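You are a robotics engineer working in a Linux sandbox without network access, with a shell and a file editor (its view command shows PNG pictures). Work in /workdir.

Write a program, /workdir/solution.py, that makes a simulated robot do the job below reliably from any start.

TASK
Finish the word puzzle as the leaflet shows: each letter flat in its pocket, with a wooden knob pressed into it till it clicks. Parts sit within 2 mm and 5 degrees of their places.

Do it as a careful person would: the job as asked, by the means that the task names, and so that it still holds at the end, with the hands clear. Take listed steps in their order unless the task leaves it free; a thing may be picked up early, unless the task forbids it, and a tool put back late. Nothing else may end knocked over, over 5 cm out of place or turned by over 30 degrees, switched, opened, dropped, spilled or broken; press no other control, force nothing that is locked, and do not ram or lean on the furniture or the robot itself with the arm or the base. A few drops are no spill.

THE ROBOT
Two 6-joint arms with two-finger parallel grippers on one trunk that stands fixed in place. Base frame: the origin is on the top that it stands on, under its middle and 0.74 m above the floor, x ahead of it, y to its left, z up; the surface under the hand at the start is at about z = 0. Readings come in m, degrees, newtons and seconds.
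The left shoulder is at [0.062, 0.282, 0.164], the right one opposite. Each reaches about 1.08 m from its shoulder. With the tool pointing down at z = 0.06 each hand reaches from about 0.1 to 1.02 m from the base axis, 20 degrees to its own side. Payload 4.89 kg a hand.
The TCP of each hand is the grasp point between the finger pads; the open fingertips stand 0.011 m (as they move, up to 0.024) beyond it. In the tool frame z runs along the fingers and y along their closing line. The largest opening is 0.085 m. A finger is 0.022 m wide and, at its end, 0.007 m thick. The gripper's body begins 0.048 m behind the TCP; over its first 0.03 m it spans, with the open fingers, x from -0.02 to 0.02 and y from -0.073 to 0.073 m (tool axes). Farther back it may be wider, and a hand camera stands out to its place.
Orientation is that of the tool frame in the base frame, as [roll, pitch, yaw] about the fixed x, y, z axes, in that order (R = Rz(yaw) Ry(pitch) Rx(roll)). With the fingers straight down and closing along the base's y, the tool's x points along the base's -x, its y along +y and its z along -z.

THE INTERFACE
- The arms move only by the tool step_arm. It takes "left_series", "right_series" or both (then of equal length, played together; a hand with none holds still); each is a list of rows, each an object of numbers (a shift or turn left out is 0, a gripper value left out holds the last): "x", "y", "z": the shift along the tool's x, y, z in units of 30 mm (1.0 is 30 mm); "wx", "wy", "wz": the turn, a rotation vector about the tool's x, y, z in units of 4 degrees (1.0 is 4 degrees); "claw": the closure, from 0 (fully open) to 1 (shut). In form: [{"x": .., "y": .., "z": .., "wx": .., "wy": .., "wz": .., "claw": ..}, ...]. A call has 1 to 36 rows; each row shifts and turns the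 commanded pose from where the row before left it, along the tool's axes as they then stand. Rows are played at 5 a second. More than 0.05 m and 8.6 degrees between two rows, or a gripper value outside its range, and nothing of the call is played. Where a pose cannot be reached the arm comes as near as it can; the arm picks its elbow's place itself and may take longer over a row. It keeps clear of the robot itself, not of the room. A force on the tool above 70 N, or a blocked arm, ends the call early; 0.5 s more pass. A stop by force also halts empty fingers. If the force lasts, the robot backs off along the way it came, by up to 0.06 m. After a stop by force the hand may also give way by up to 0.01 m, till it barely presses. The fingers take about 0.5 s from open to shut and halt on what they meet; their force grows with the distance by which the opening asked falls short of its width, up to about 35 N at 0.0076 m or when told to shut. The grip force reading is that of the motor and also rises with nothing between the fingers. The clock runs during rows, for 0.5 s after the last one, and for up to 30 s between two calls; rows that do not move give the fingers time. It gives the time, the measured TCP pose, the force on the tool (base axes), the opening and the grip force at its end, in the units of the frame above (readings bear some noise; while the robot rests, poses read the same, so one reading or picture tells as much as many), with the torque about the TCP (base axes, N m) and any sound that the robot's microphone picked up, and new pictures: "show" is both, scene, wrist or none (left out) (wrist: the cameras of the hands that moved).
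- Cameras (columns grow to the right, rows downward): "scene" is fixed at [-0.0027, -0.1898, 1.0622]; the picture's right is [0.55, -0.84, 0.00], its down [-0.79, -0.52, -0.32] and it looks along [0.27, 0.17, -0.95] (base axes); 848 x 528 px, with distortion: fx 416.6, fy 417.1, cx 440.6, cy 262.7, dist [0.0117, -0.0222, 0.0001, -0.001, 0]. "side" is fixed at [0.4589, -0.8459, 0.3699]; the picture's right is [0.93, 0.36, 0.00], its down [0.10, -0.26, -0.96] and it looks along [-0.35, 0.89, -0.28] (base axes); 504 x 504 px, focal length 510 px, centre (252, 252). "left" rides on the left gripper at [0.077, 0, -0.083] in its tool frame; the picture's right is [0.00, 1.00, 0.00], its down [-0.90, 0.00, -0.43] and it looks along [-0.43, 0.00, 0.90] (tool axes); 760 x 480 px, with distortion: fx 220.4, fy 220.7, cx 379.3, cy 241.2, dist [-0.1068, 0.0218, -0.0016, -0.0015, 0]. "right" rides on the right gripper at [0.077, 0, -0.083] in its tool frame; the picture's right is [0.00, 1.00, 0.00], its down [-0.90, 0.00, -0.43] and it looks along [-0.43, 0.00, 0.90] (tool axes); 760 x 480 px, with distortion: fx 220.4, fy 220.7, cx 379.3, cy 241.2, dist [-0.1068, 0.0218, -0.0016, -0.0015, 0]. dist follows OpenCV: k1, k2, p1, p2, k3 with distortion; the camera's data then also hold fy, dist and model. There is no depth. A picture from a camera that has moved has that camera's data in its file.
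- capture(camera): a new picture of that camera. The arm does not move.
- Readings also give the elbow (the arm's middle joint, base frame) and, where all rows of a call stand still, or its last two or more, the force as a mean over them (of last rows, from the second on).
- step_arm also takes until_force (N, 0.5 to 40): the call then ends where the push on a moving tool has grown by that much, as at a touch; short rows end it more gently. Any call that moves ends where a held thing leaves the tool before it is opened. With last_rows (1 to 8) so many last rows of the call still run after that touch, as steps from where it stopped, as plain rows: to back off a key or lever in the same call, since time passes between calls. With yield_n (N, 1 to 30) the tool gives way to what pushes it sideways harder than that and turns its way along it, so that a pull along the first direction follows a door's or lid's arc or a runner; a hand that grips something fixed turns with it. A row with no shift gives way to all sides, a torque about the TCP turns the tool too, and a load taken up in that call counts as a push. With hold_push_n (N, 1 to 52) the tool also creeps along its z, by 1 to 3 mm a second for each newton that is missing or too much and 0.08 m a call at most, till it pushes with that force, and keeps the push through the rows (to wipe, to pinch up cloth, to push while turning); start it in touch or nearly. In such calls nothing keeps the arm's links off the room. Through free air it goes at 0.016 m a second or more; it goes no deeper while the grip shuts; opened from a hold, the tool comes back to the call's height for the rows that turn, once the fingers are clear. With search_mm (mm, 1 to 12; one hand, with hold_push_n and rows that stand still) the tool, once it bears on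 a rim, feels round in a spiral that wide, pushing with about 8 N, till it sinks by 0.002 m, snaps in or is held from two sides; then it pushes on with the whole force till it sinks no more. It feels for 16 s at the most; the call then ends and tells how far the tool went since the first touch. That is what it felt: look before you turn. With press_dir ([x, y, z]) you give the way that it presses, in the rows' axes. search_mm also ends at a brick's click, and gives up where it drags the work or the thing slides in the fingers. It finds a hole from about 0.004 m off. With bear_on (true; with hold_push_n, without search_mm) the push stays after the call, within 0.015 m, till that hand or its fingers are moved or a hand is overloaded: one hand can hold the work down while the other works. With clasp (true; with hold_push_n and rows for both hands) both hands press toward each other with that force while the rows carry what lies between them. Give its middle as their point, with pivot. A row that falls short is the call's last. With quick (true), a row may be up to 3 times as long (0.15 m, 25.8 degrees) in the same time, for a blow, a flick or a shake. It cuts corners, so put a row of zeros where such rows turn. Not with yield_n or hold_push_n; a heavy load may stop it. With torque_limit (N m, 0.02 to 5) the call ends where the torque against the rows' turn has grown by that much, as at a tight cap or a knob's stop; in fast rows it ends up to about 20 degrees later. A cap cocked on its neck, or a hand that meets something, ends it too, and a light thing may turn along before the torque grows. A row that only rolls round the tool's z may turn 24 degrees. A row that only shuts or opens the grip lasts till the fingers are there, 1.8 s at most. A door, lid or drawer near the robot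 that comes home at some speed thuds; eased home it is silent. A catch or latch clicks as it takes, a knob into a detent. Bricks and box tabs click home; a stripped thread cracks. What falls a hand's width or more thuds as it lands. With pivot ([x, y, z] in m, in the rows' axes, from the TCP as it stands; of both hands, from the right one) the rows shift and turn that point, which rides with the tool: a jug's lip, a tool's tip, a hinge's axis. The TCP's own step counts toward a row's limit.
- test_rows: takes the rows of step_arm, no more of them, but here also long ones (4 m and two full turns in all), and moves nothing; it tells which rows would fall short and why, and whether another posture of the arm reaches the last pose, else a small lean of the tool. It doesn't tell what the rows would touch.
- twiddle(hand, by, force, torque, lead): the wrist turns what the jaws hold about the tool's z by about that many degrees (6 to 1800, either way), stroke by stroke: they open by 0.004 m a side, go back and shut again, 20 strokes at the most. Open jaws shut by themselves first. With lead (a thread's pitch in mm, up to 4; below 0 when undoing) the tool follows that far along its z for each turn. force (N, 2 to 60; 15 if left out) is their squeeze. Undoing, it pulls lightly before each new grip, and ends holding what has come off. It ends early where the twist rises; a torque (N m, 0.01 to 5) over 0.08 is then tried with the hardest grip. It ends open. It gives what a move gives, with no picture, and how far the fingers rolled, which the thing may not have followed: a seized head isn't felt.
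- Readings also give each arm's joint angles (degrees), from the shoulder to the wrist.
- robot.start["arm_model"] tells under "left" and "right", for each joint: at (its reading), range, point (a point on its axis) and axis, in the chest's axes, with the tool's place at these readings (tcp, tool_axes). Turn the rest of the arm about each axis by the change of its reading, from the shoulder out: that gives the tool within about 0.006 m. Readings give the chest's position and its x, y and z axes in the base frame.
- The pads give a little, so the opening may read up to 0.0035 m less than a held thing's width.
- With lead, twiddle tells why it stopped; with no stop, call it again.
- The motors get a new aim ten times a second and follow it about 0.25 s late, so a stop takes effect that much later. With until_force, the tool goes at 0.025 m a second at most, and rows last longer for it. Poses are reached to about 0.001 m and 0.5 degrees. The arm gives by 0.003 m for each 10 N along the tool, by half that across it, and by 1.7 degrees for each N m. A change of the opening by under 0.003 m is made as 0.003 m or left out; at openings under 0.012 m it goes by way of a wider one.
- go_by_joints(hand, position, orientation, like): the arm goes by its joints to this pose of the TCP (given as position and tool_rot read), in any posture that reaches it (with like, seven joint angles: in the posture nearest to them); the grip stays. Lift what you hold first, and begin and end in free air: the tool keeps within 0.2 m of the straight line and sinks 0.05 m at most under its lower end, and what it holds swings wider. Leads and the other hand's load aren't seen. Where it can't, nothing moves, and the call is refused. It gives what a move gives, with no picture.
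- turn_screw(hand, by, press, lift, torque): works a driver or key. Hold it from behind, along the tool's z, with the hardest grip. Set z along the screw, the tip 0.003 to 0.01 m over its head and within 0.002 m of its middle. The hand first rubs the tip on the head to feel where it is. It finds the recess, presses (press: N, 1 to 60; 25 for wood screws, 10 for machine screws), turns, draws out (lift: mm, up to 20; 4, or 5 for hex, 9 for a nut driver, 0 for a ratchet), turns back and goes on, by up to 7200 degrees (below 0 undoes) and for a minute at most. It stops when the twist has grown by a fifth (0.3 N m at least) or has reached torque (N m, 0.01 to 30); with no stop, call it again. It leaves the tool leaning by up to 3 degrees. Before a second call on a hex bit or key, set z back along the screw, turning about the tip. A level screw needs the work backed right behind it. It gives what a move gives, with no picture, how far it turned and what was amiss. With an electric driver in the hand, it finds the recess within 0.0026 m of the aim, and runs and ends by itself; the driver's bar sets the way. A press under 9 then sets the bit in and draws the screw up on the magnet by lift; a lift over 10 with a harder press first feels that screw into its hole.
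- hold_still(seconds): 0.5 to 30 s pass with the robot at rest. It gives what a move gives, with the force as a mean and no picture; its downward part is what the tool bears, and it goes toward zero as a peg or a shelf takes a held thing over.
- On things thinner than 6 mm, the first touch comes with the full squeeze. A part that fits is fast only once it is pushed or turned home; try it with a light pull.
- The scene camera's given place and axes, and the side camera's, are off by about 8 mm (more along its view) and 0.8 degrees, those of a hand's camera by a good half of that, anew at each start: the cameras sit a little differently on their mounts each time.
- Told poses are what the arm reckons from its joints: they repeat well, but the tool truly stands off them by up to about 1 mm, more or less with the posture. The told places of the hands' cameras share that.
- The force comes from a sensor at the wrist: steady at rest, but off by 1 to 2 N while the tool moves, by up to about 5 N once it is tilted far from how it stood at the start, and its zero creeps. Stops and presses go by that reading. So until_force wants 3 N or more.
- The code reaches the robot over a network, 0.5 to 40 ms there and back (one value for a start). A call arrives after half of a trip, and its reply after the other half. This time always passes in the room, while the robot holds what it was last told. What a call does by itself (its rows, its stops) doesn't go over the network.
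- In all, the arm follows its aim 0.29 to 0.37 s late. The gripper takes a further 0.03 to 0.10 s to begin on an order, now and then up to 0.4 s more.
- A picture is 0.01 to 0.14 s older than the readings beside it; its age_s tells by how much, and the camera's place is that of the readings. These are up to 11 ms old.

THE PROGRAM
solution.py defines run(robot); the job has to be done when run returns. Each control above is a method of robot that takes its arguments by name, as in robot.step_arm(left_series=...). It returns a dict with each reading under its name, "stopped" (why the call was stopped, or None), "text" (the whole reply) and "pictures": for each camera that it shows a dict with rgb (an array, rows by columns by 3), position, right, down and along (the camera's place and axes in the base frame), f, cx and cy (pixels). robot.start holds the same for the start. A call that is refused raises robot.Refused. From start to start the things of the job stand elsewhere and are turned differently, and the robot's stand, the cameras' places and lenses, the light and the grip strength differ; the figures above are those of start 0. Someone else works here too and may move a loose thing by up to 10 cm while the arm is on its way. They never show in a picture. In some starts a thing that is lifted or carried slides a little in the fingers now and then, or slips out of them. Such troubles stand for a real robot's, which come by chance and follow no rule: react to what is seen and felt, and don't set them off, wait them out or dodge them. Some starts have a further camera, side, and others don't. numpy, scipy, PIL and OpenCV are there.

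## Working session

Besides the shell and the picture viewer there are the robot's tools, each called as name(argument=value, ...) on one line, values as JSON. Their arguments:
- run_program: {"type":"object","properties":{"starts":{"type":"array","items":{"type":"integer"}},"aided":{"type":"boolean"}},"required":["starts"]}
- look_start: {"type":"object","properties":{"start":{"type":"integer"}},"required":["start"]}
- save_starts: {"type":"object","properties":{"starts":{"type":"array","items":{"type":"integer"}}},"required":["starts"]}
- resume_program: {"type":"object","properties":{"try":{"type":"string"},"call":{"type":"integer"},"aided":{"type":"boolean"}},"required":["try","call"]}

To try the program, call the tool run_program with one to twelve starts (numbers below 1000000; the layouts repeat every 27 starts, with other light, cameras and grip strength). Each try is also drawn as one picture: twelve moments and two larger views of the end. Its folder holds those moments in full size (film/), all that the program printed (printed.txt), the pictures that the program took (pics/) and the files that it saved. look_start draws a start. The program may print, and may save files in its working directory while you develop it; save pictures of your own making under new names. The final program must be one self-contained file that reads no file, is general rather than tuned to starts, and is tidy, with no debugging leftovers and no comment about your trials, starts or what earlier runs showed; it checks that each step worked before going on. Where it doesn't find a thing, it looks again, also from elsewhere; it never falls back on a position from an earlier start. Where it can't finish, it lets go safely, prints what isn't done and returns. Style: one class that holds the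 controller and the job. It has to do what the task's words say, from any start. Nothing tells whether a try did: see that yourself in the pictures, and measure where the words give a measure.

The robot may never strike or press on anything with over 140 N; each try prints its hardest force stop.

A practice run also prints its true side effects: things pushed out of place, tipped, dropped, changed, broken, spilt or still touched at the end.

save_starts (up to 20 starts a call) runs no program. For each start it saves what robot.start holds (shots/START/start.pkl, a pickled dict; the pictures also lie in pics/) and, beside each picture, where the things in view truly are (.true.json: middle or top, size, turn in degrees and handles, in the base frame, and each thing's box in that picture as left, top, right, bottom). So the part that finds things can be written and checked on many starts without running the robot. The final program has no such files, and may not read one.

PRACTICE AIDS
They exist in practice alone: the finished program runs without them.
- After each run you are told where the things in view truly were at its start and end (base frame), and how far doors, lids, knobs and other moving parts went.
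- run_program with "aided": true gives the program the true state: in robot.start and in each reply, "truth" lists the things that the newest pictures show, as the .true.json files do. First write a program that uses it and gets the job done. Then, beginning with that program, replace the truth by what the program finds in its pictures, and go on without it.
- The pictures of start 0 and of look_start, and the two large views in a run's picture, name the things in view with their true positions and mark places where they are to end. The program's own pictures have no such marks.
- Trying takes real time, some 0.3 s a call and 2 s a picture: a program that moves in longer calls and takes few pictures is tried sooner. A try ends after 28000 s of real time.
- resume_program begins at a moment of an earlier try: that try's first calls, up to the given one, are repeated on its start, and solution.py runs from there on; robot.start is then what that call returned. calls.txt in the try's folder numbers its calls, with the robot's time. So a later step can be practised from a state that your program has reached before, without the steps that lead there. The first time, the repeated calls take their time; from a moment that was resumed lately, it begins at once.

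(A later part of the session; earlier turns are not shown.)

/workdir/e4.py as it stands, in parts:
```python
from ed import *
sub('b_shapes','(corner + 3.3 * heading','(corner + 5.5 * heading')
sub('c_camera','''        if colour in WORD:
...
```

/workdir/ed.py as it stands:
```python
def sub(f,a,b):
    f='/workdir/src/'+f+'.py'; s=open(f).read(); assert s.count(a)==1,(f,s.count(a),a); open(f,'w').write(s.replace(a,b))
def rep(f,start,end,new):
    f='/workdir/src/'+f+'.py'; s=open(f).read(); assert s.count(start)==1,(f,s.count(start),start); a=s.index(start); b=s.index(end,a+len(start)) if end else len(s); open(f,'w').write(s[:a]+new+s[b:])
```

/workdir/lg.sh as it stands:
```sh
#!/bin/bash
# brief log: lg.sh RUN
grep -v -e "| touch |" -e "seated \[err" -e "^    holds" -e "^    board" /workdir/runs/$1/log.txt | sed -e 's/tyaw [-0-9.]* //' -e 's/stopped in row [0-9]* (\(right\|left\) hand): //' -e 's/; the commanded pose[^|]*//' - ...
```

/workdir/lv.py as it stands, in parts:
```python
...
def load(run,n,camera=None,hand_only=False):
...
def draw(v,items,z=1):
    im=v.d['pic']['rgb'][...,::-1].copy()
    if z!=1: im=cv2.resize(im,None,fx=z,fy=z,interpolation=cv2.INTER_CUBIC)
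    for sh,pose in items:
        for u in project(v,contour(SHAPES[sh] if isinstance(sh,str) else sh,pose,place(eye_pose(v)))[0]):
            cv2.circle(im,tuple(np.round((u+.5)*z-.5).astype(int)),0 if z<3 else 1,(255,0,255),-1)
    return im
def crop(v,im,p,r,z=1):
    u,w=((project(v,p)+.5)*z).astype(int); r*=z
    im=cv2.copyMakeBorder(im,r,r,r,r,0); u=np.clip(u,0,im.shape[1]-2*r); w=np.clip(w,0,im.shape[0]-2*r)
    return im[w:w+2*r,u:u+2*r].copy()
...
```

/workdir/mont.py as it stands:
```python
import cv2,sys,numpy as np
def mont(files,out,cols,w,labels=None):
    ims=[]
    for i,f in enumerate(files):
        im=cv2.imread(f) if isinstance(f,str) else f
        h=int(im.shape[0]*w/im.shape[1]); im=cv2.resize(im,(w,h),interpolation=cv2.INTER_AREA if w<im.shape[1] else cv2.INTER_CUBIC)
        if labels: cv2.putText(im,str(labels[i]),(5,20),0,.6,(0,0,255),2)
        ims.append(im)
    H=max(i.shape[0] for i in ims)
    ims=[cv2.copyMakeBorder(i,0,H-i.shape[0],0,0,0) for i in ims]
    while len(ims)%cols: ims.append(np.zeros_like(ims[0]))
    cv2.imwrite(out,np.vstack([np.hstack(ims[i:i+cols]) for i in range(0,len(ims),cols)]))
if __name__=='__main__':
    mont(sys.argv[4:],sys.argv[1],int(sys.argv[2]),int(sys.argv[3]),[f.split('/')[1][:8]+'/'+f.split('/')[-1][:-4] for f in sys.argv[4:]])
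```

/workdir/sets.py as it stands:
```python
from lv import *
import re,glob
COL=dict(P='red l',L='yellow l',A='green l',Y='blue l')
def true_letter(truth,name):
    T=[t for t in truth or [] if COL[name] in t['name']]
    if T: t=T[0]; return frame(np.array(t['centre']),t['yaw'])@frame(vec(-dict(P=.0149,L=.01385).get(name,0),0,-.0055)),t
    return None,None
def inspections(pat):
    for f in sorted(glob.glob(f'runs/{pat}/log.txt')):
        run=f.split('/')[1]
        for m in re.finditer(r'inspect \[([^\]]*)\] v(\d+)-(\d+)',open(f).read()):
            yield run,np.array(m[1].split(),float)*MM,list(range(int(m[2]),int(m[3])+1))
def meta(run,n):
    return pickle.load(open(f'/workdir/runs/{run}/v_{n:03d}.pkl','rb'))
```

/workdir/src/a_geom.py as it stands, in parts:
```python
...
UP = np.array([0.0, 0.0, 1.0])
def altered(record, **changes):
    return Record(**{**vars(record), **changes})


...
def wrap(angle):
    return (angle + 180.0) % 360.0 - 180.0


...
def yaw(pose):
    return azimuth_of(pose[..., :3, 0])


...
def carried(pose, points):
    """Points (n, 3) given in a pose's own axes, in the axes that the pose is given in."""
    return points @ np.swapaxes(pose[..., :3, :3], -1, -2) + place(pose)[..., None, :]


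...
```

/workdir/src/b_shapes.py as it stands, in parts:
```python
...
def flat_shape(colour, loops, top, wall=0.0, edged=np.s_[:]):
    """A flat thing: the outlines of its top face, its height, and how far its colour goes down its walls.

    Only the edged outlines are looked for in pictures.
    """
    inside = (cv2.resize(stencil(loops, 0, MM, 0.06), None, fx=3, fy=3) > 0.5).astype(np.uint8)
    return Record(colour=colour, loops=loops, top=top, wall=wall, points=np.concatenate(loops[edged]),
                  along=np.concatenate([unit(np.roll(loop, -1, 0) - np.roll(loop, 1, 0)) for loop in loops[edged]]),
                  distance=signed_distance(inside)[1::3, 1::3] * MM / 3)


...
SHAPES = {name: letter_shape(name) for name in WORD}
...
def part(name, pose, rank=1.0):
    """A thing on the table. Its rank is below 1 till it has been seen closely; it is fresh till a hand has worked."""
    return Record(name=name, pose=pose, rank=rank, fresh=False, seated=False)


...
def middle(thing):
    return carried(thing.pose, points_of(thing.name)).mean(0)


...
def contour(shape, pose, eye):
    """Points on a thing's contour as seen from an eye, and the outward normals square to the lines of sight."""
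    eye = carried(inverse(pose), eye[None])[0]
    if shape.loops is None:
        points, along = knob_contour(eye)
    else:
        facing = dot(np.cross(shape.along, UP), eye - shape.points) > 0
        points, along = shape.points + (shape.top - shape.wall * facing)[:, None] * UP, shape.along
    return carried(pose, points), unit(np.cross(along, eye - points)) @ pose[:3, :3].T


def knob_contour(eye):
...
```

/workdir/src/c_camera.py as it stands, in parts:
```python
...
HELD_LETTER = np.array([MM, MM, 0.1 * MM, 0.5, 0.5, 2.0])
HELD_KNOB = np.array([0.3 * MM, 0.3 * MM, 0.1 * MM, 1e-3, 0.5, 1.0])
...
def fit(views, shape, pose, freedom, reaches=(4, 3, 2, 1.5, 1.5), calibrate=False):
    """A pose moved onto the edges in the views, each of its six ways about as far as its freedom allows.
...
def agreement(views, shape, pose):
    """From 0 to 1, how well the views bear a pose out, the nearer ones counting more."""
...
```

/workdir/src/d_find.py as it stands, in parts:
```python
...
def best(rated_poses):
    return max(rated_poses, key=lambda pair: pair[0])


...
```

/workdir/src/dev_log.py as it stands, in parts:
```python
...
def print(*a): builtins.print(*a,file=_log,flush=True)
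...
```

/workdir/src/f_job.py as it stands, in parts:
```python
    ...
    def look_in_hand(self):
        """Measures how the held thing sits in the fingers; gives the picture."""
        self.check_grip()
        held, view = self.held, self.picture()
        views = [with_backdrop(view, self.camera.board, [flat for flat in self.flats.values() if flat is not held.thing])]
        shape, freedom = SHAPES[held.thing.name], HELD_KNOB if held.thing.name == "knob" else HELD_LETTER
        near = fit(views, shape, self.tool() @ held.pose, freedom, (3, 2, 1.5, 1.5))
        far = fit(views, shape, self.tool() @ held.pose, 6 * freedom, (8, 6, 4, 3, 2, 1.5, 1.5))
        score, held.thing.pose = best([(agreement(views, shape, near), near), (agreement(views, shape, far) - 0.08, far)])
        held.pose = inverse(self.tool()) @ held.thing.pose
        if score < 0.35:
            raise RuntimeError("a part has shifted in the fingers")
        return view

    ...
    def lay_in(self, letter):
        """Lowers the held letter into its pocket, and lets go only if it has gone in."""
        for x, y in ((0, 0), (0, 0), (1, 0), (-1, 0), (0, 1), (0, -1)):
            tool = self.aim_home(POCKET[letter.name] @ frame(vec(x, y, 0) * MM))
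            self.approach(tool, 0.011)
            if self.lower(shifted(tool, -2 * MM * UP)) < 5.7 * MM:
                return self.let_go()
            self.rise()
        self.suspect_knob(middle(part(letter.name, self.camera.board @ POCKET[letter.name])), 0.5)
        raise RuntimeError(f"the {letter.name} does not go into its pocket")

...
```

```bash
cd /workdir && ./lg.sh 020_start7 150 | tail -n +75 | head -130
```

```text
 lower short 5.8 lay_in
 <look 0.94> <look 0.94> in hand v63 w54.0 [ 0.7 -0.3 0.1 -0.5 -1.5 0.4] A(163.7,26.1,55.1 y-89.9 d-1.6 r-0.6) [err [0.8 1.2 1.6] tilt 4]
 lower short 8.1 lay_in
 <look 0.98> <look 0.97> in hand v64 w54.0 [ 0.2 -0.3 0.1 -0.5 -1.2 0.4] A(163.4,27.5,55.2 y-90.2 d-1.7 r-0.5) [err [0.4 0.6 2.7] tilt 5]
 lower short 7.2 lay_in
 <look 0.97> <look 0.97> in hand v65 w54.0 [ 0.2 0.3 0. 0.2 -0.6 0.2] A(164.8,26.1,55.0 y-90.6 d-0.7 r-0.4) [err [0.9 1.2 2.4] tilt 5]
 lower short 7.7 lay_in
 <look 0.80> <look 0.82> in hand v66 w54.3 [ 0.4 -0.2 0.1 -0.4 -0. -0.3] A(162.1,27.2,54.8 y-91.1 d0.1 r-0.4) [err [0.2 0.2 0.3] tilt 2]
 lower short 8.1 lay_in
Setback at the A: the A does not go into its pocket.
 lower short 1.3 recover
inspect [160. 26.9 10.5] v67-69 t450.0
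inspect [343.3 257.9 7.7] v70-72 t457.2
 A(339.8,260.7,-0.0 y49.7 d-0.0 r0.0) [err [-1.2 -0.3 -0.5] tilt 0]
take right A(339.8,260.7,-0.0 y49.7 d-0.0 r0.0) az163 lean0 w53.9 open65.9 cost0.4 v73
 <come 0.80> lower short -0.2 take
 <look 0.65> <look 0.75> in hand v74 w54.0 [-1. 1.3 2.2 -0.3 -2. 0.5] A(164.5,27.6,56.2 y-90.0 d-2.2 r0.2) [err [1.5 1.8 2.7] tilt 1]
 lower short 10.1 lay_in
 <look 0.75> <look 0.77> in hand v75 w54.0 [ 0.4 -0.7 0.1 -0.7 -0.9 0. ] A(162.9,25.9,54.6 y-90.5 d-1.0 r-0.9) [err [1. 2. 2.1] tilt 1]
 lower short 9.8 lay_in
 <look 0.77> <look 0.83> in hand v76 w54.0 [-0.1 -0.4 0.1 -0.5 -0.9 0.1] A(162.8,25.6,54.9 y-90.4 d-0.7 r-0.1) [err [0.8 1.7 2.4] tilt 2]
 lower short 10.1 lay_in
 <look 0.78> <look 0.81> in hand v77 w54.0 [ 0.4 -0.1 0.1 -0.4 -0.5 -0. ] A(162.8,27.3,55.1 y-90.5 d-0.4 r-0.2) [err [0.8 1.4 1.6] tilt 1]
 lower short 9.0 lay_in
 <look 0.93> <look 0.94> in hand v78 w54.0 [-0.1 -0.2 0. 0.1 -1. 0.4] A(163.6,26.2,55.0 y-90.1 d-1.0 r0.0) [err [0.6 1.3 2.5] tilt 3]
 lower short 9.1 lay_in
 <look 0.81> <look 0.85> in hand v79 w54.0 [ 0.2 -0.1 0.1 -0. -0.3 -0.1] A(161.9,25.6,54.2 y-90.2 d-0.4 r-0.4) [err [1. 0.6 1.7] tilt 2]
 lower short 9.4 lay_in
Setback at the A: the A does not go into its pocket.
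 lower short 1.6 recover
inspect [159.9 26.8 10.5] v80-82 t561.9
inspect [343.9 256.9 9.8] v83-85 t569.0
 A(340.7,259.0,0.0 y49.0 d-0.0 r-0.0) [err [-1.3 0. -0.5] tilt 0]
take right A(340.7,259.0,0.0 y49.0 d-0.0 r-0.0) az162 lean0 w53.9 open65.9 cost1.6 v86
 <come 0.77> lower short 0.4 take
 <look 0.66> <look 0.77> in hand v87 w54.0 [-1.3 0.5 1.7 -1.2 -1.7 1.2] A(164.1,27.8,56.6 y-89.0 d-1.6 r-1.3) [err [1.2 2. 1.1] tilt 0]
 lower short 9.5 lay_in
 <look 0.81> <look 0.82> in hand v88 w54.0 [ 0.3 -0.4 0.1 -0.9 -1.1 0. ] A(163.0,26.7,54.8 y-90.5 d-1.1 r-0.8) [err [1.1 1.8 2.3] tilt 2]
 lower short 9.3 lay_in
 <look 0.89> <look 0.89> in hand v89 w54.0 [ 0.5 -0.5 0.1 -1.1 -1.2 0.4] A(162.9,25.2,55.7 y-90.5 d-1.5 r-1.2) [err [1. 1.4 2.1] tilt 4]
 lower short 9.0 lay_in
 <look 0.81> <look 0.83> in hand v90 w54.0 [ 0.5 -0.6 0.1 -0.8 -0.9 -0.3] A(162.9,26.6,55.1 y-90.9 d-0.8 r-0.7) [err [0. 0.7 1.6] tilt 1]
 lower short 7.5 lay_in
 <look 0.95> <look 0.96> in hand v91 w54.0 [ 0.2 -0.1 0. -0.1 -0.9 0.5] A(164.3,25.8,55.2 y-90.5 d-1.2 r-0.0) [err [0.3 0.9 1.7] tilt 3]
 lower short 7.9 lay_in
 <look 0.94> <look 0.95> in hand v92 w54.0 [-0.4 0.3 0. 0.3 -0.4 0.1] A(163.6,27.9,55.1 y-90.4 d-0.2 r0.0) [err [0.6 0.9 2.6] tilt 3]
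 lower short 8.5 lay_in
Setback at the A: the A does not go into its pocket.
 lower short 1.6 recover
inspect [159.9 27.1 10.5] v93-95 t672.9
inspect [344.2 254.4 9.5] v96-98 t679.1
 A(340.9,257.3,-0.0 y49.6 d-0.0 r-0.0) [err [-1.1 0.3 -0.5] tilt 0]
take right A(340.9,257.3,-0.0 y49.6 d-0.0 r-0.0) az117 lean0 w53.9 open65.9 cost1.0 v99
 <come 0.99> lower short -0.0 take
 lower short 4.1 set_down
inspect [290.5 270.1 5.4] v100-102 t706.3
 A(286.1,271.5,-0.0 y59.6 d-0.0 r-0.0) [err [-0.9 -0.5 -0.5] tilt 0]
take right A(286.1,271.5,-0.0 y59.6 d-0.0 r-0.0) az172 lean0 w53.9 open65.9 cost0.4 v103
 <come 0.82> lower short -0.4 take
 <look 0.67> <look 0.75> in hand v104 w54.0 [-0.9 -0.5 0.1 -1.2 -1.3 1.1] A(163.1,27.5,55.3 y-89.3 d-1.4 r-1.1) [err [0.2 1.6 0.8] tilt 0]
 lower short 7.7 lay_in
 <look 0.71> <look 0.77> in hand v105 w54.0 [ 0.6 -0.3 0.1 -1.3 -1.5 0.2] A(163.3,26.1,54.8 y-90.0 d-1.4 r-1.5) [err [0.5 1.3 0.3] tilt 1]
 lower short 7.3 lay_in
 <look 0.75> <look 0.81> in hand v106 w54.0 [ 0.7 -0.3 0.1 -1. -1.1 -0.3] A(163.3,25.5,54.8 y-90.7 d-1.0 r-1.1) [err [0.4 0.6 0.3] tilt 1]
 lower short 6.6 lay_in
 <look 0.74> <look 0.79> in hand v107 w54.0 [-0.2 -0.4 0.1 -0.5 -0.6 0.1] A(162.9,27.5,54.9 y-90.1 d-0.6 r-0.3) [err [-0.1 0.6 0.4] tilt 1]
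 lower short 7.1 lay_in
 <look 0.74> <look 0.79> in hand v108 w54.0 [-0. 0.3 0.1 -0. -0.3 0.1] A(164.5,26.5,55.1 y-90.2 d-0.3 r-0.0) [err [0.5 0.5 0.6] tilt 2]
 lower short 7.6 lay_in
 <look 0.77> <look 0.79> in hand v109 w54.0 [-0.2 0.1 0.1 -0.1 -0.1 -0.1] A(163.2,26.4,55.0 y-90.3 d-0.4 r-0.2) [err [0.2 0.4 0.5] tilt 2]
 lower short 7.9 lay_in
Setback at the A: the A does not go into its pocket.
 lower short 1.7 recover
inspect [160.1 26.9 10.5] v110-112 t809.3
inspect [290.1 268.5 8.1] v113-115 t816.8
 A(285.9,270.8,-0.0 y59.3 d0.0 r-0.0) [err [-1.1 -0.2 -0.5] tilt 0]
take right A(285.9,270.8,-0.0 y59.3 d0.0 r-0.0) az172 lean0 w53.9 open65.9 cost0.4 v116
 <come 0.83> lower short -0.2 take
 <look 0.66> <look 0.73> in hand v117 w54.0 [-0.9 -0.6 0.1 -1.1 -1.2 0.8] A(163.4,27.3,55.2 y-89.6 d-1.4 r-1.3) [err [0.5 1.5 0.7] tilt 0]
 lower short 7.1 lay_in
 <look 0.72> <look 0.78> in hand v118 w54.0 [ 0.8 -0.3 0.1 -1.5 -1.7 0.1] A(163.0,26.3,55.0 y-90.5 d-1.6 r-1.5) [err [ 0.1 0.4 -0.5] tilt 1]
 lower short 5.3 lay_in
inspect [159.1 27.5 13.7] v119-121 t861.8
inspect [ 77.2 -176.2 7. ] v122-124 t867.4
 knob(72.1,-183.4,7.8 y67.3 d7.1) [err [-0.5 -0.1 0.7] tilt 83]
take right knob(72.1,-183.4,7.8 y67.3 d7.1) az-113 lean20 w15.0 open27.0 cost2.1 v125
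 <come 1.00> lower short -0.1 take
 lower short 3.7 set_down
inspect [ 349.9 -209.5 6.4] v126-128 t894.9
 knob(349.1,-217.2,8.0 y89.6 d7.3) [err [-0.8 -0.3 -0.2] tilt 83]
 knob(291.5,-147.4,7.8 y78.3 d8.3) [err [-0.7 -0.7 0.5] tilt 83]
take right knob(349.1,-217.2,8.0 y89.6 d7.3) az90 lean45 w15.0 open27.0 cost4.9 v129
 <come 1.00> lower short 0.7 take
 <look 0.50> <look 0.53> in hand v130 w14.7 [ 0.5 -0.6 0. 0. -0.1 -1.8] knob(176.6,27.0,90.9 y-169.0 d88.1) [err [-0.7 -0. 0.9] tilt 2]
 lower short 6.3 stand_in
 lower short 3.5 stand_in
 send hold_push_n=8 | | [182.1 8.5 50.3] w14.4 [ 0.8 -0.8 7.7]
inspect [158.2 26.5 10.5] v131-133 t945.0
 knob(176.4,26.4,36.5 y31.7 d80.7) [err [-0.3 0.1 -1.4] tilt 1]
press A
 lower short 6.2 press
 send hold_push_n=8 | | [176.8 26.9 65.5] w0.0 [-0.5 -0.4 8.3]
 send hold_push_n=14 | | [177. 26.9 65.3] w0.0 [-0.6 -0.2 13.6]
 send hold_push_n=20 | | snap [177.3 26.6 61.8] w0.0 [-1.8 0.1 17.3]
 lower short 2.8 press
PRESSED A True 963.3
inspect [ 260.7 -219. 5.5] v134-136 t968.7
 Y(263.7,-223.1,-0.0 y35.5 d-0.0 r-0.0) [err [-1.3 -0.1 -0.5] tilt 0]
take right Y(263.7,-223.1,-0.0 y35.5 d-0.0 r-0.0) az126 lean0 w15.5 open27.5 cost0.4 v137
 <come 0.99> lower short 0.0 take
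 <look 0.92> <look 0.95> in hand v138 w15.6 [ 0. -0.2 -0.1 -0.8 0.5 -0.4] Y(161.5,-38.1,53.6 y-90.6 d0.4 r-0.7) [err [ 0.6 -0.1 0.1] tilt 0]
 lower short 3.3 lay_in
inspect [168.4 -37. 11.9] v139-141 t1009.6
inspect [ 293.1 -139.7 6.6] v142-144 t1015.9
 knob(291.5,-147.6,7.6 y76.8 d7.1) [err [-0.5 -0.9 0.5] tilt 83]
take right knob(291.5,-147.6,7.6 y76.8 d7.1) az-103 lean0 w15.0 open27.0 cost0.0 v145
 <come 1.00> lower short 0.3 take
 lower short 3.3 set_down
inspect [ 320.3 -179.1 6.5] v146-148 t1041.2
 knob(322.8,-186.1,8.3 y119.3 d6.3) [err [-0.6 -0.3 0.3] tilt 83]
take right knob(322.8,-186.1,8.3 y119.3 d6.3) az119 lean52 w15.0 open27.0 cost3.3 v149
 <come 1.00> lower short -0.6 take
 send | the held thing left the tool| [ 270. -120.6 79.2] w0.0 [1.6 0. 0.9]
 travel failed [ 31.5 -9.6 141.4 123.6 59.3 -105.8]
Setback at the Y: the arm did not get where it was going.
inspect [ 260.4 -106.8 40. ] v150-152 t1073.1
inspect [ 205.2 -350.2 7. ] v153-155 t1080.8
 knob(207.8,-346.1,7.8 y-100.0 d7.1) [err [-156.8 -232.9 -0.3] tilt 83]
Setback at the Y: no grip can be had on a part.
inspect [ 206.4 -353.9 6.9] v156-158 t1090.9
```

```bash
cd /workdir && ./lg.sh 020_start7 150 | tail -n +205 | head -70; cat > u20.py <<'EOF'
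from lv import *
ims=[]
for a in sys.argv[1:]:
    run,n=a.split(':'); n=int(n)
    v=load(run,n,hand_only=True); h=meta(run,n+1)['held'] or v.d['held']
    pose=v.d['tool']@h.pose; im=draw(v,[(h.thing.name,pose)],3)
    m=cv2.resize(v.open,None,fx=3,fy=3); im[m<.5]=im[m<.5]*.7+(60,0,0)
    ims.append(crop(v,im,middle(part(h.thing.name,pose)),100,3))
mont(ims,'v/a.png',3,420,sys.argv[1:])
EOF
python u20.py 020_start7:74 020_start7:77 020_start7:104
```

```text
scan 8 P(164.3,172.9,5.0 y-89.0 d-0.0 r0.0) L(163.8,109.5,5.0 y-90.0 d-0.0 r0.0) A(162.7,26.6,5.0 y-91.2 d-0.0 r0.0) Y(162.4,-37.3,5.0 y-89.8 d-0.0 r0
inspect [ 362.7 -123.1 7. ] v167-169 t1123.6
 knob(353.8,-125.1,7.8 y13.2 d6.2) [err [-0.5 -1.1 -0.1] tilt 83]
take right knob(353.8,-125.1,7.8 y13.2 d6.2) az13 lean38 w15.0 open27.0 cost7.0 v170
 <come 1.00> lower short -0.4 take
 <look 0.93> <look 0.94> in hand v171 w14.7 [ 0.8 -0.1 0. 0. -0.2 -0.3] knob(162.1,-37.7,87.8 y-57.5 d89.6) [err [0.2 0.2 0.8] tilt 1]
 send until_force=15.0 | the held thing left the tool| [185.5 -36.9 61.3] w0.0 [1. 0.8 2.1]
Setback at the Y: the hand was held up on its way down.
inspect [167.6 -37.3 10.5] v172-174 t1159.2
inspect [202.7 20.9 18.5] v175-177 t1165.3
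inspect [158.7 90.9 18.3] v178-180 t1170.5
inspect [ 204.7 -351.1 7. ] v181-183 t1180.8
scan 8 P(164.3,172.9,5.0 y-89.0 d-0.0 r0.0) L(163.8,109.5,5.0 y-90.0 d-0.0 r0.0) A(162.7,26.6,5.0 y-91.2 d-0.0 r0.0) Y(162.5,-37.2,5.0 y-89.7 d-0.0 r0
inspect [ 46.5 -25.5 7. ] v192-194 t1212.6
 knob(39.6,-35.5,7.8 y49.9 d7.0) [err [-0.7 -0.7 -0.3] tilt 83]
take right knob(39.6,-35.5,7.8 y49.9 d7.0) az140 lean52 w28.3 open40.3 cost13.1 v195
 <come 0.89> ASTRAY [ 15.9 -0.4 -11.6 -0.1 0. 0.2] [ 34.7 -3.1 153.8 132.2 40.5 66.4]
Setback at the Y: the hand was held up on its way down.
inspect [ 45.1 -29.8 6.8] v196-198 t1237.1
 knob(39.2,-35.1,7.9 y49.0 d6.9) [err [-0.9 -0.4 -0.2] tilt 83]
 <cali 1.00>calibrate left 5 B(164.7,58.3,-0.0 y-90.3 d-0.0 r0.0) [ 1.6 4. 1.5 -0.1 0.2 0.4]
inspect [ 44.4 -29.1 7. ] v204-206 t1279.5
 knob(40.2,-36.0,7.9 y49.2 d6.6) [err [ 0. -1.3 -0.1] tilt 83]
take left knob(40.2,-36.0,7.9 y49.2 d6.6) az127 lean52 w28.3 open40.3 cost10.8 v207
 <come 0.91> ASTRAY [ 22.8 -0.3 -16.7 0. 0.1 0.3] [67.5 31.4 94. 74.3 78.4 8.9]
Setback at the Y: the hand was held up on its way down.
inspect [ 45.5 -30.2 7. ] v208-210 t1310.1
 knob(39.3,-35.3,8.0 y50.2 d6.4) [err [-0.9 -0.5 0. ] tilt 83]
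take right knob(39.3,-35.3,8.0 y50.2 d6.4) az140 lean52 w28.3 open35.3 cost18.1 v211
 <come 0.88> ASTRAY [ 15.2 -0.1 -11. -0. -0.3 -0. ] [ 34.2 -2.8 153.7 131.7 41. 65.2]
Setback at the Y: the hand was held up on its way down.
inspect [158.5 94.5 18.7] v212-214 t1324.9
inspect [ 45.2 -30. 7.1] v215-217 t1336.6
 knob(39.2,-35.1,7.9 y48.4 d6.7) [err [-0.9 -0.4 -0.1] tilt 83]
inspect [ 44.5 -29.1 7. ] v218-220 t1362.3
 knob(40.5,-36.0,7.9 y49.7 d6.0) [err [ 0.3 -1.2 -0. ] tilt 83]
take left knob(40.5,-36.0,7.9 y49.7 d6.0) az140 lean52 w28.3 open35.3 cost13.0 v221
 <come 0.89> ASTRAY [ 21.7 0.8 -15.9 -0.2 0.3 -0. ] [63.5 29.1 98.7 77.7 72. 14.7]
Setback at the Y: the hand was held up on its way down.
inspect [ 196.5 -361.5 7. ] v222-224 t1391.5
 knob(204.4,-364.6,7.8 y93.5 d7.0) [err [ 157.9 -327.7 -0.3] tilt 83]
Setback at the Y: no grip can be had on a part.
inspect [ 203.9 -356.7 6.8] v225-227 t1399.5
 knob(207.0,-346.6,7.9 y-98.5 d7.0) [err [ 159.7 -327.4 -0.2] tilt 83]
Setback at the Y: no grip can be had on a part.
inspect [ 205.8 -354.5 7. ] v228-230 t1405.8
inspect [ 45.5 -30.4 7.1] v231-233 t1413.2
 knob(39.4,-34.9,7.7 y49.3 d6.6) [err [-0.8 -0.2 -0.4] tilt 83]
inspect [ 44.6 -28.9 6.8] v234-236 t1439.2
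 knob(40.6,-36.0,7.9 y50.0 d6.5) [err [ 0.4 -1.2 -0.2] tilt 83]
take left knob(40.6,-36.0,7.9 y50.0 d6.5) az128 lean52 w28.3 open40.3 cost12.4 v237
 <come 0.89> ASTRAY [ 18. -0.2 -15.3 0. -0.2 -0.1] [67.2 31.8 93.9 74.8 78.1 9.6]
Setback at the Y: the hand was held up on its way down.
inspect [ 45.4 -30.1 6.9] v238-240 t1471.5
 knob(39.6,-35.3,8.2 y49.6 d6.1) [err [-0.7 -0.5 0.3] tilt 83]
take right knob(39.6,-35.3,8.2 y49.6 d6.1) az140 lean52 w28.3 open40.3 cost13.4 v241
 <come 0.88> ASTRAY [ 14.2 0.4 -10.9 -0.1 0.3 0.2] [ 33.7 -2.6 154.1 132.1 40.5 65.2]
Setback at the Y: the hand was held up on its way down.
inspect [ 45.2 -29.9 7.4] v242-244 t1486.0
 knob(39.4,-35.0,7.9 y49.8 d6.5) [err [-0.8 -0.2 -0.2] tilt 83]
take right knob(39.4,-35.0,7.9 y49.8 d6.5) az140 lean52 w28.3 open40.3 cost18.9 v245
 <come 0.86> ASTRAY [ 16. -0.6 -11.5 0.1 0. -0.4] [ 34.7 -3.2 153.8 132.1 40.5 65.9]
Setback at the Y: the hand was held up on its way down.
inspect [ 45.1 -29.7 6.9] v246-248 t1501.1
 knob(39.5,-35.1,7.9 y50.2 d6.5) [err [-0.8 -0.2 -0.2] tilt 83]
take right knob(39.5,-35.1,7.9 y50.2 d6.5) az140 lean52 w28.3 open40.3 cost25.0 v249
 <come 0.89> ASTRAY [ 16.2 0.4 -11.3 0. -0.2 0.3] [ 35. -3. 153.4 132. 40.7 66.5]
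Setback at the Y: the hand was held up on its way down.
Not finished, as there were too many setbacks. Still to do: Y.Traceback (most recent call last):
  File "/workdir/u20.py", line 5, in <module>
    v=load(run,n,hand_only=True); h=meta(run,n+1)['held'] or v.d['held']
                                    ^^^^
NameError: name 'meta' is not defined
```

View /workdir/v/a.png

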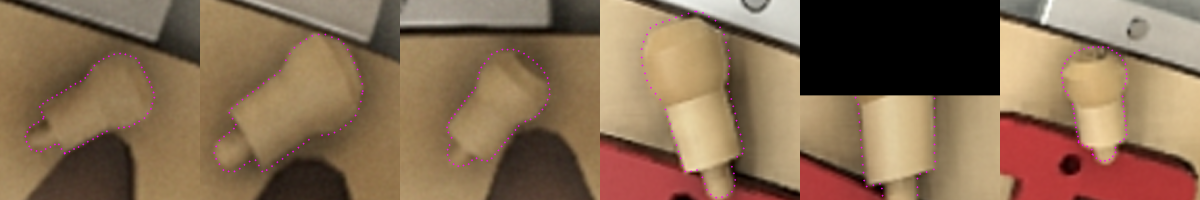

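```bash
cd /workdir && sed -i 's/from lv import/from sets import/' u20.py && python u20.py 020_start7:74 020_start7:77 020_start7:104
```

```text
(no output)
```

View /workdir/v/a.png

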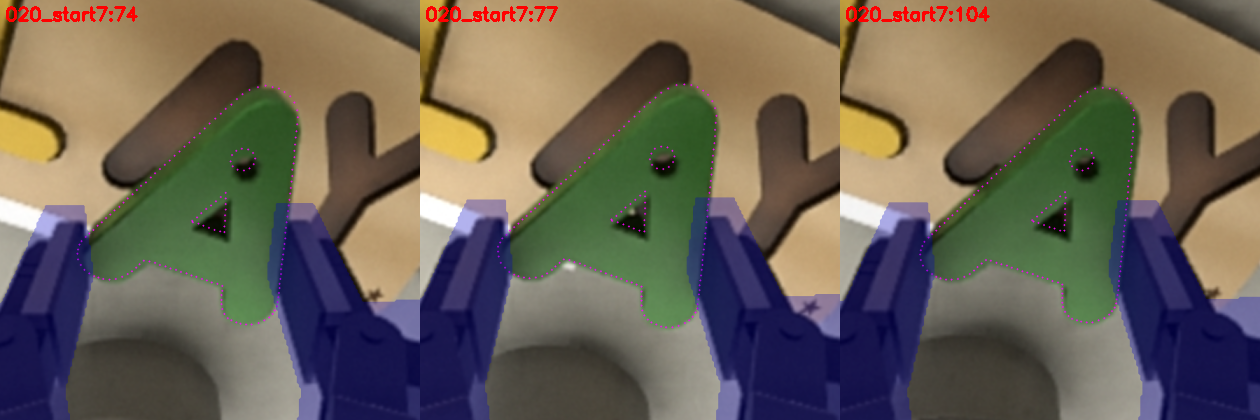

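```bash
cd /workdir && python - <<'EOF'
from ed import *
sub('b_shapes','''        points, along = shape.points + (shape.top - shape.wall * facing)[:, None] * UP, shape.along
''','''        points, along = shape.points + (shape.top - shape.wall * facing)[:, None] * UP, shape.along
        if shape.lifted:
            points, along = points[~facing], along[~facing]
''')
sub('b_shapes','''top=top, wall=wall, points''','''top=top, wall=wall, lifted=False, points''')
sub('b_shapes','''    """Points on a thing's contour as seen from an eye, and the outward normals square to the lines of sight."""''','''    """Points on a thing's contour as seen from an eye, and the outward normals square to the lines of sight.

    The walls of a lifted thing may be as bright as its top, so the edges over those in view are left out.
    """''')
EOF
cat > u21.py <<'EOF'
from sets import *
R={}
for r in sorted(glob.glob('runs/020*')):
    run=r.split('/')[1]; prev=None
    for f in sorted(glob.glob(r+'/v_*.pkl')):
        n=int(f[-7:-4]); d=meta(run,n)
        if d['tag']!='look_in_hand' or d['held'].thing.name=='knob': prev=None; continue
        h=d['held']; name=h.thing.name; tp,t=true_letter(d['truth'],name)
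        if prev is not None or t is None: continue
        prev=1; v=load(run,n,hand_only=True); row=[]
        for lifted in (False,True):
            shape=altered(SHAPES[name],lifted=lifted); p0=d['tool']@h.pose
            near=fit([v],shape,p0,HELD_LETTER,(3,2,1.5,1.5)); far=fit([v],shape,p0,6*HELD_LETTER,(8,6,4,3,2,1.5,1.5))
            sc,p=best([(agreement([v],shape,near),near),(agreement([v],shape,far)-.08,far)])
            e=(carried(p,np.array([[dict(P=.0149,L=.01385).get(name,0),0,.0055]]))[0]-t['centre'])*1e3
            row+=[sc,*e,wrap(yaw(p)-t['yaw']),np.degrees(np.arccos(p[2,2]))-t['tilt']]
        R.setdefault(name,[]).append(row)
for name,a in R.items():
    a=np.array(a); print(name,len(a)); print(' mean',a.mean(0)); print(' std ',a.std(0)); print(' max ',np.abs(a).max(0),'minscore',a[:,[0,6]].min(0))
EOF
python u21.py
```

```text
P 14
 mean [ 0.76  1.45 -0.43  0.03 -0.59  0.83  0.85  0.49 -0.15  0.06  0.7   0.32]
 std  [0.13 4.56 0.85 0.36 1.41 1.91 0.14 1.2  0.85 0.35 0.9  0.85]
 max  [ 0.97 17.34  1.82  0.72  5.46  6.83  0.99  2.85  1.55  0.82  3.36  1.6 ] minscore [0.42 0.42]
L 13
 mean [ 0.64  0.9  -0.05 -0.3   0.01  1.69  0.85  0.01 -0.21 -0.01  0.19 -0.24]
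 std  [0.09 1.8  0.68 1.18 1.1  2.67 0.2  1.45 0.8  0.87 0.58 2.09]
 max  [0.84 3.89 1.47 2.5  3.15 6.99 1.   3.33 2.   2.61 1.26 7.35] minscore [0.47 0.44]
A 27
 mean [ 0.71  0.99  0.43  0.85  0.07  1.24  0.88  0.15  0.06  0.16 -0.12  0.62]
 std  [0.07 1.84 1.32 1.11 1.23 1.23 0.07 1.3  0.63 0.53 0.32 0.85]
 max  [0.98 5.49 2.8  3.22 1.9  3.21 1.   3.21 1.57 2.07 0.65 2.71] minscore [0.57 0.77]
Y 12
 mean [ 0.82  0.23  0.17 -0.2  -0.26  0.36  0.91  0.14  0.14 -0.3  -0.22  0.73]
 std  [0.08 1.15 0.65 0.33 0.67 0.63 0.04 1.16 0.71 0.55 0.47 1.2 ]
 max  [0.95 1.97 1.21 0.78 1.5  1.32 0.95 1.84 1.41 1.81 0.89 4.28] minscore [0.73 0.85]
```

```bash
cd /workdir && python - <<'EOF'
from ed import *
sub('f_job','''        shape, freedom = SHAPES[held.thing.name], HELD_KNOB if held.thing.name == "knob" else HELD_LETTER
''','''        shape = altered(SHAPES[held.thing.name], lifted=True)
        freedom = HELD_KNOB if held.thing.name == "knob" else HELD_LETTER
''')
s=open('u21.py').read()
s=s.replace("        R.setdefault","        if sc<.8 or abs(e).max()>2.4: print(run,n,name,np.round(row[6:],2)); ims.append(crop(v,draw(v,[(shape,p)],3),middle(part(name,p)),110,3)); tags.append(f'{run[9:]}:{n} {sc:.2f}')\n        R.setdefault").replace("R={}","R={};ims=[];tags=[]")+"mont(ims[:12],'v/a.png',4,330,tags)\n"
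open('u21.py','w').write(s)
EOF
python u21.py | grep start
```

```text
020_start0 19 P [ 0.78  2.34 -0.68  0.27  1.07  0.82]
020_start11 38 L [ 0.44 -3.33 -0.61 -1.34  0.03  1.53]
020_start11 43 L [ 0.65  1.05 -0.66  2.61  1.26 -7.35]
020_start2 15 P [ 0.42 -0.49  1.26  0.16  3.36  0.76]
020_start2 68 A [ 0.91 -3.21 -0.02  2.07 -0.12 -2.71]
020_start3 15 P [ 0.8   2.85 -0.17  0.07  0.38  1.01]
020_start5 35 L [ 0.5   0.77 -2.   -0.03  1.05  0.12]
020_start6 15 P [ 0.77  1.73  0.12 -0.26  0.62  0.78]
020_start6 51 A [ 0.78  1.89 -0.34  0.6  -0.37  0.85]
020_start6 67 A [ 0.77  1.43 -1.    0.62 -0.26  0.9 ]
020_start6 80 A [ 0.78  1.85 -0.37 -0.15 -0.57  1.19]
020_start9 48 L [ 0.67  1.41 -0.71 -0.31  0.58  0.36]
```

View /workdir/v/a.png

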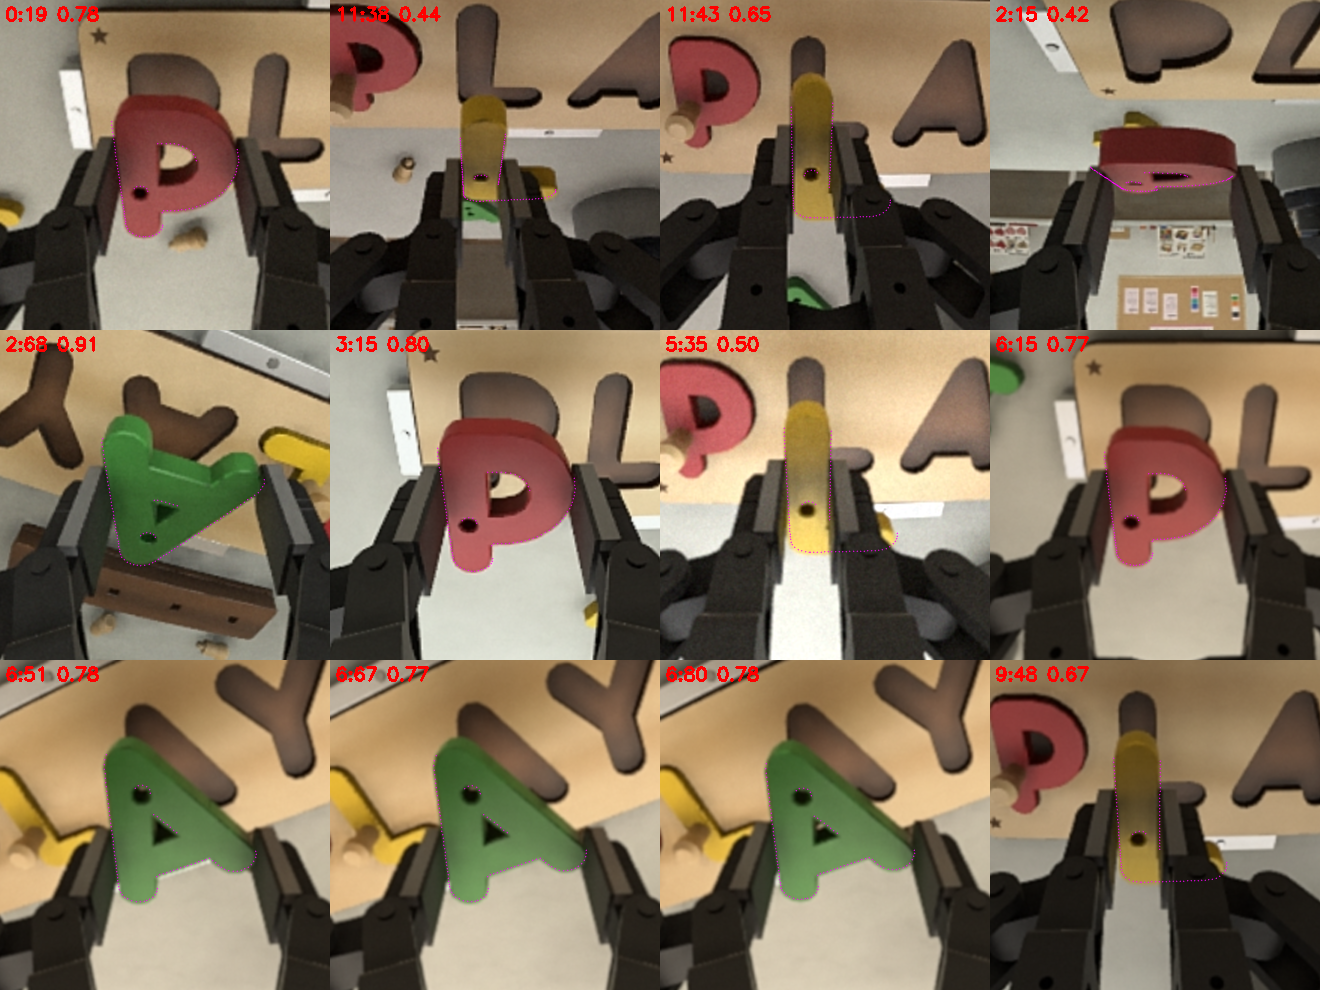

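```bash
cd /workdir && sed -i 's/for x, y in ((0, 0), (0, 0), (1, 0), (-1, 0), (0, 1), (0, -1)):/for x, y in ((0, 0), (0, 0), (0, 1.4), (0, -1.4), (1.4, 0), (-1.4, 0)):/' src/f_job.py; for s in 2 6 8 10; do echo == $s; ./lg.sh 020_start$s 160 | grep -B11 -A4 "peg does not find"; done; echo; ./lg.sh 020_start11 160 | grep -B16 -A12 "does not go home"
```

```text
== 2
inspect [393.6 44.9 7. ] v89-91 t657.4
 knob(390.5,45.9,8.1 y-15.4 d6.3) [err [0.1 0.5 1.2] tilt 83]
take right knob(390.5,45.9,8.1 y-15.4 d6.3) az-15 lean52 w15.0 open27.0 cost3.2 v92
 <come 1.00> lower short 0.0 take
 <look 0.93> <look 0.94> in hand v93 w14.3 [ 0.7 0.2 0. 0. -0.1 0.8] knob(214.6,-33.7,88.7 y111.0 d89.1) [err [0.6 0.4 1.7] tilt 1]
 lower short 6.7 stand_in
 lower short 4.8 stand_in
 lower short 4.9 stand_in
 lower short 4.8 stand_in
 lower short 5.0 stand_in
 lower short 4.7 stand_in
Setback at the Y: the peg does not find the hole of the Y.
 lower short 0.2 recover
inspect [219.9 -33.6 10.5] v94-96 t761.9
inspect [397.4 43.4 7.5] v97-99 t772.4
 knob(389.7,45.8,8.1 y-15.1 d6.3) [err [-0.7 0.5 0.1] tilt 83]
== 6
 knob(224.7,-115.6,7.6 y-28.9 d7.3) [err [ 0.5 0.1 -0.5] tilt 83]
take right knob(224.7,-115.6,7.6 y-28.9 d7.3) az-29 lean45 w15.0 open27.0 cost4.2 v91
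 <come 1.00> lower short -0.1 take
 <look 0.71> <look 0.80> in hand v92 w14.3 [-1.9 1.4 0.1 0. 0.6 -0.5] knob(281.3,78.8,90.6 y170.4 d89.2) [err [ 1.2 -0.1 1.6] tilt 1]
 lower short 6.8 stand_in
 lower short 5.0 stand_in
 lower short 4.8 stand_in
 lower short 4.9 stand_in
 lower short 5.1 stand_in
 lower short 5.0 stand_in
 lower short 5.1 stand_in
Setback at the A: the peg does not find the hole of the A.
 lower short -0.1 recover
inspect [260.8 78.6 10.5] v93-95 t774.8
inspect [ 229.9 -116.6 6.7] v96-98 t782.3
 knob(224.8,-114.2,7.8 y-30.3 d6.4) [err [ 0.5 0.3 -0.2] tilt 83]
== 8
inspect [256.6 202.7 11.2] v32-34 t213.5
inspect [174.7 219.9 7. ] v35-37 t221.0
 knob(178.0,221.5,8.0 y-164.9 d6.6) [err [-1.6 0.2 1. ] tilt 83]
take right knob(178.0,221.5,8.0 y-164.9 d6.6) az-165 lean52 w15.0 open27.0 cost3.2 v38
 <come 1.00> lower short 0.1 take
 <look 0.54> <look 0.53> in hand v39 w14.3 [-0.9 -0. -0. -0. 0.2 -0.3] knob(255.4,208.7,89.2 y-20.5 d89.5) [err [-0.5 0.7 0.2] tilt 0]
 lower short 5.6 stand_in
 lower short 5.0 stand_in
 lower short 5.1 stand_in
 lower short 4.9 stand_in
 lower short 4.7 stand_in
Setback at the L: the peg does not find the hole of the L.
 lower short -0.1 recover
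inspect [256.8 202.6 10.5] v40-42 t311.3
inspect [171.9 219.2 7. ] v43-45 t318.4
 knob(178.6,221.0,7.7 y-165.5 d6.9) [err [-1. -0.2 -0.3] tilt 83]
== 10
take right knob(385.7,33.5,7.9 y-148.8 d6.7) az-149 lean52 w15.0 open27.0 cost3.2 v118
 <come 1.00> lower short 0.0 take
 <look 0.77> <look 0.92> in hand v119 w14.4 [-0.7 0.8 -0.4 -0. 3.8 -0.7] knob(263.9,113.8,88.9 y-139.7 d86.3) [err [-0.6 -0.6 0.9] tilt 1]
 lower short 6.2 stand_in
 lower short 4.5 stand_in
 lower short 4.7 stand_in
 lower short 4.5 stand_in
 lower short 4.8 stand_in
 lower short 4.7 stand_in
 lower short 4.5 stand_in
 lower short 4.6 stand_in
Setback at the Y: the peg does not find the hole of the Y.
 lower short -0.2 recover
inspect [269.6 113.7 10.5] v120-122 t820.7
inspect [380.8 30.1 5.9] v123-125 t828.5
 knob(384.8,34.4,7.7 y-148.9 d6.4) [err [-0.9 -0.2 0.7] tilt 83]

 lower short 5.1 stand_in
 lower short 3.3 stand_in
 send hold_push_n=8 | | [225.9 19.2 52.1] w14.3 [-1.5 -0.5 7.1]
inspect [220.6 13.2 10.5] v92-94 t686.0
 knob(214.4,10.9,37.4 y86.4 d87.4) [err [-0.5 -0.6 -0.6] tilt 5]
press Y
 lower short 6.8 press
 send hold_push_n=8 | | [215.9 12.2 65.9] w0.0 [-1.6 -0.5 7.9]
 send hold_push_n=14 | | [217. 12.5 65.6] w0.0 [-1.3 0.2 13.7]
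 send hold_push_n=20 | | [216.9 12.8 65.3] w0.0 [ 0.4 0.2 19.6]
 send hold_push_n=27 | | [216.9 12.6 65.1] w0.0 [ 0.4 1.6 26.8]
 send hold_push_n=34 | | [216.5 12.2 64.8] w0.0 [ 1.3 1.8 34. ]
 send hold_push_n=42 | | [216.5 13.3 64.3] w0.0 [ 1.6 0.5 41.5]
 send hold_push_n=50 | | [217. 13.3 63.9] w0.0 [ 1.5 2.7 49.1]
 ASTRAY [ 1.8 5.4 17.3 -1.4 0.2 -0. ] [ 53.1 7.8 127.5 135.9 89.7 -66.7]
 lower short 6.2 press
Setback at the Y: the knob does not go home in the Y.
inspect [214.5 11.3 29.4] v95-97 t724.7
 knob(218.3,12.4,34.5 y179.5 d85.6) [err [ 0.7 -0.6 -1.5] tilt 7]
press Y
 lower short 6.4 press
 send hold_push_n=8 | | [216.3 12.7 65.3] w0.0 [ 0.1 -0.1 7.8]
 send hold_push_n=14 | | [215.5 12.6 64.8] w0.0 [ 0. -0.3 13.5]
 send hold_push_n=20 | | snap [215.4 11.8 62. ] w0.0 [-1.5 0.1 18.5]
 ASTRAY [ 1. 0.7 7.6 0. -0. -0. ] [ 53.3 8.2 127.1 135.7 90. -21.7]
 lower short 3.0 press
PRESSED Y True 750.3
 <look 0.98> <look 0.98> <look 0.99> <look 1.00>
```

```bash
cd /workdir && grep -A18 "in hand v93" runs/020_start2/log.txt | cut -c1-150; echo; grep -A12 "in hand v39" runs/020_start8/log.txt | cut -c1-150;  echo; grep -h -A3 "lower short.*stand_in" runs/020_start*/log.txt | grep "stand_in" | awk '{printf "%s ",$3} END {print ""}'
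```

```text
 <look 0.93> <look 0.94>    in hand v93 w14.3 [ 0.7  0.2  0.   0.  -0.1  0.8] knob(214.6,-33.7,88.7 y111.0 d89.1) [err [0.6 0.4 1.7] tyaw 0.0 tilt 1]
    board [-0.4 -0.2  0.1] az15 lean-32 [230.  -29.   53.4]
    send until_force=5.0 | touch |  [236.  -29.   55.1] w14.3 [-0.5  1.1  2.4]
    send until_force=5.0 | touch |  [236.2 -28.9  55.1] w14.3 [-1.3  0.6  2.2]
    lower short 6.7 stand_in
    send until_force=5.0 | touch |  [229.8 -28.4  55. ] w14.3 [-0.5  0.5  2.1]
    send until_force=5.0 | touch |  [229.9 -28.3  54.9] w14.3 [-0.5  0.   2. ]
    lower short 4.8 stand_in
    send until_force=5.0 | touch |  [233.  -27.7  54.9] w14.3 [-1.2  0.5  2. ]
    send until_force=5.0 | touch |  [233.1 -27.7  54.9] w14.3 [-0.9  0.9  2.1]
    lower short 4.8 stand_in
    send until_force=5.0 | touch |  [227.2 -30.3  55. ] w14.3 [-0.5  0.1  1.5]
    send until_force=5.0 | touch |  [227.2 -30.3  55. ] w14.3 [-0.6  0.1  2.1]
    lower short 4.9 stand_in
    send until_force=5.0 | touch |  [231.2 -25.8  54.9] w14.3 [-1.3  0.4  2.2]
    send until_force=5.0 | touch |  [231.3 -25.7  54.9] w14.3 [-0.4  0.4  1.4]
    lower short 4.8 stand_in
    send until_force=5.0 | touch |  [229.8 -31.9  54.9] w14.3 [-0.7  0.3  2.8]
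    send until_force=5.0 | touch |  [229.8 -31.9  54.9] w14.3 [-0.4  0.1  2.3]

 <look 0.54> <look 0.53>    in hand v39 w14.3 [-0.9 -0.  -0.  -0.   0.2 -0.3] knob(255.4,208.7,89.2 y-20.5 d89.5) [err [-0.5  0.7  0.2] tyaw 60.0 tilt
    board [-0.2 -0.1 -0. ] az75 lean-31 [259.9 224.4  52. ]
    send until_force=5.0 | touch |  [266.5 224.2  52.6] w14.3 [ 1.5 -0.2  1.9]
    send until_force=5.0 | touch |  [266.5 224.2  52.6] w14.3 [ 1.  -0.6  2.2]
    lower short 5.6 stand_in
    send until_force=5.0 | touch |  [259.5 224.3  52.6] w14.3 [1.1 0.5 1.6]
    send until_force=5.0 | touch |  [259.5 224.4  52.6] w14.3 [1.6 0.3 1.5]
    lower short 5.0 stand_in
    send until_force=5.0 | touch |  [261.  227.1  52.7] w14.3 [0.9 0.  1.4]
    send until_force=5.0 | touch |  [260.9 227.   52.7] w14.3 [ 0.6 -0.1  1.2]
    lower short 5.1 stand_in
    send until_force=5.0 | touch |  [259.3 220.6  52.5] w14.3 [1.3 0.4 1.8]
    send until_force=5.0 | touch |  [259.3 220.7  52.5] w14.3 [1.2 0.5 1.7]

5.7 2.8 6.5 3.8 6.4 3.4 6.1 3.0 6.4 3.6 5.6 4.1 4.0 6.1 3.4 5.8 2.8 5.3 3.6 5.5 3.9 5.7 2.9 6.2 4.5 4.7 4.5 4.8 4.7 4.5 4.6 5.6 3.8 5.7 2.8 5.5 2.9 7.2 5.2 2.7 5.0 5.1 5.3 5.1 5.1 3.3 6.9 2.5 5.9 3.4 5.7 2.3 6.7 4.8 4.8 4.9 4.8 4.8 5.0 4.7 6.5 3.7 6.2 3.7 7.4 3.2 5.6 3.2 6.2 2.6 6.2 4.0 6.2 2.7 5.6 2.6 5.8 3.2 5.4 4.2 4.6 2.2 6.5 3.3 6.1 2.5 6.6 2.5 6.0 3.3 4.9 4.8 5.2 5.0 5.0 5.1 2.9 6.8 5.0 5.0 4.8 4.9 5.1 5.0 5.1 6.2 2.4 5.7 2.8 5.5 3.5 6.3 3.5 5.6 3.2 5.6 5.0 5.1 4.9 4.9 4.9 4.7 4.7 5.4 4.8 5.0 4.7 4.7 2.8 5.7 3.5 5.4 3.4 5.8 3.2 4.9 4.8 4.7 2.6 5.9 2.2 5.1 2.8 
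```

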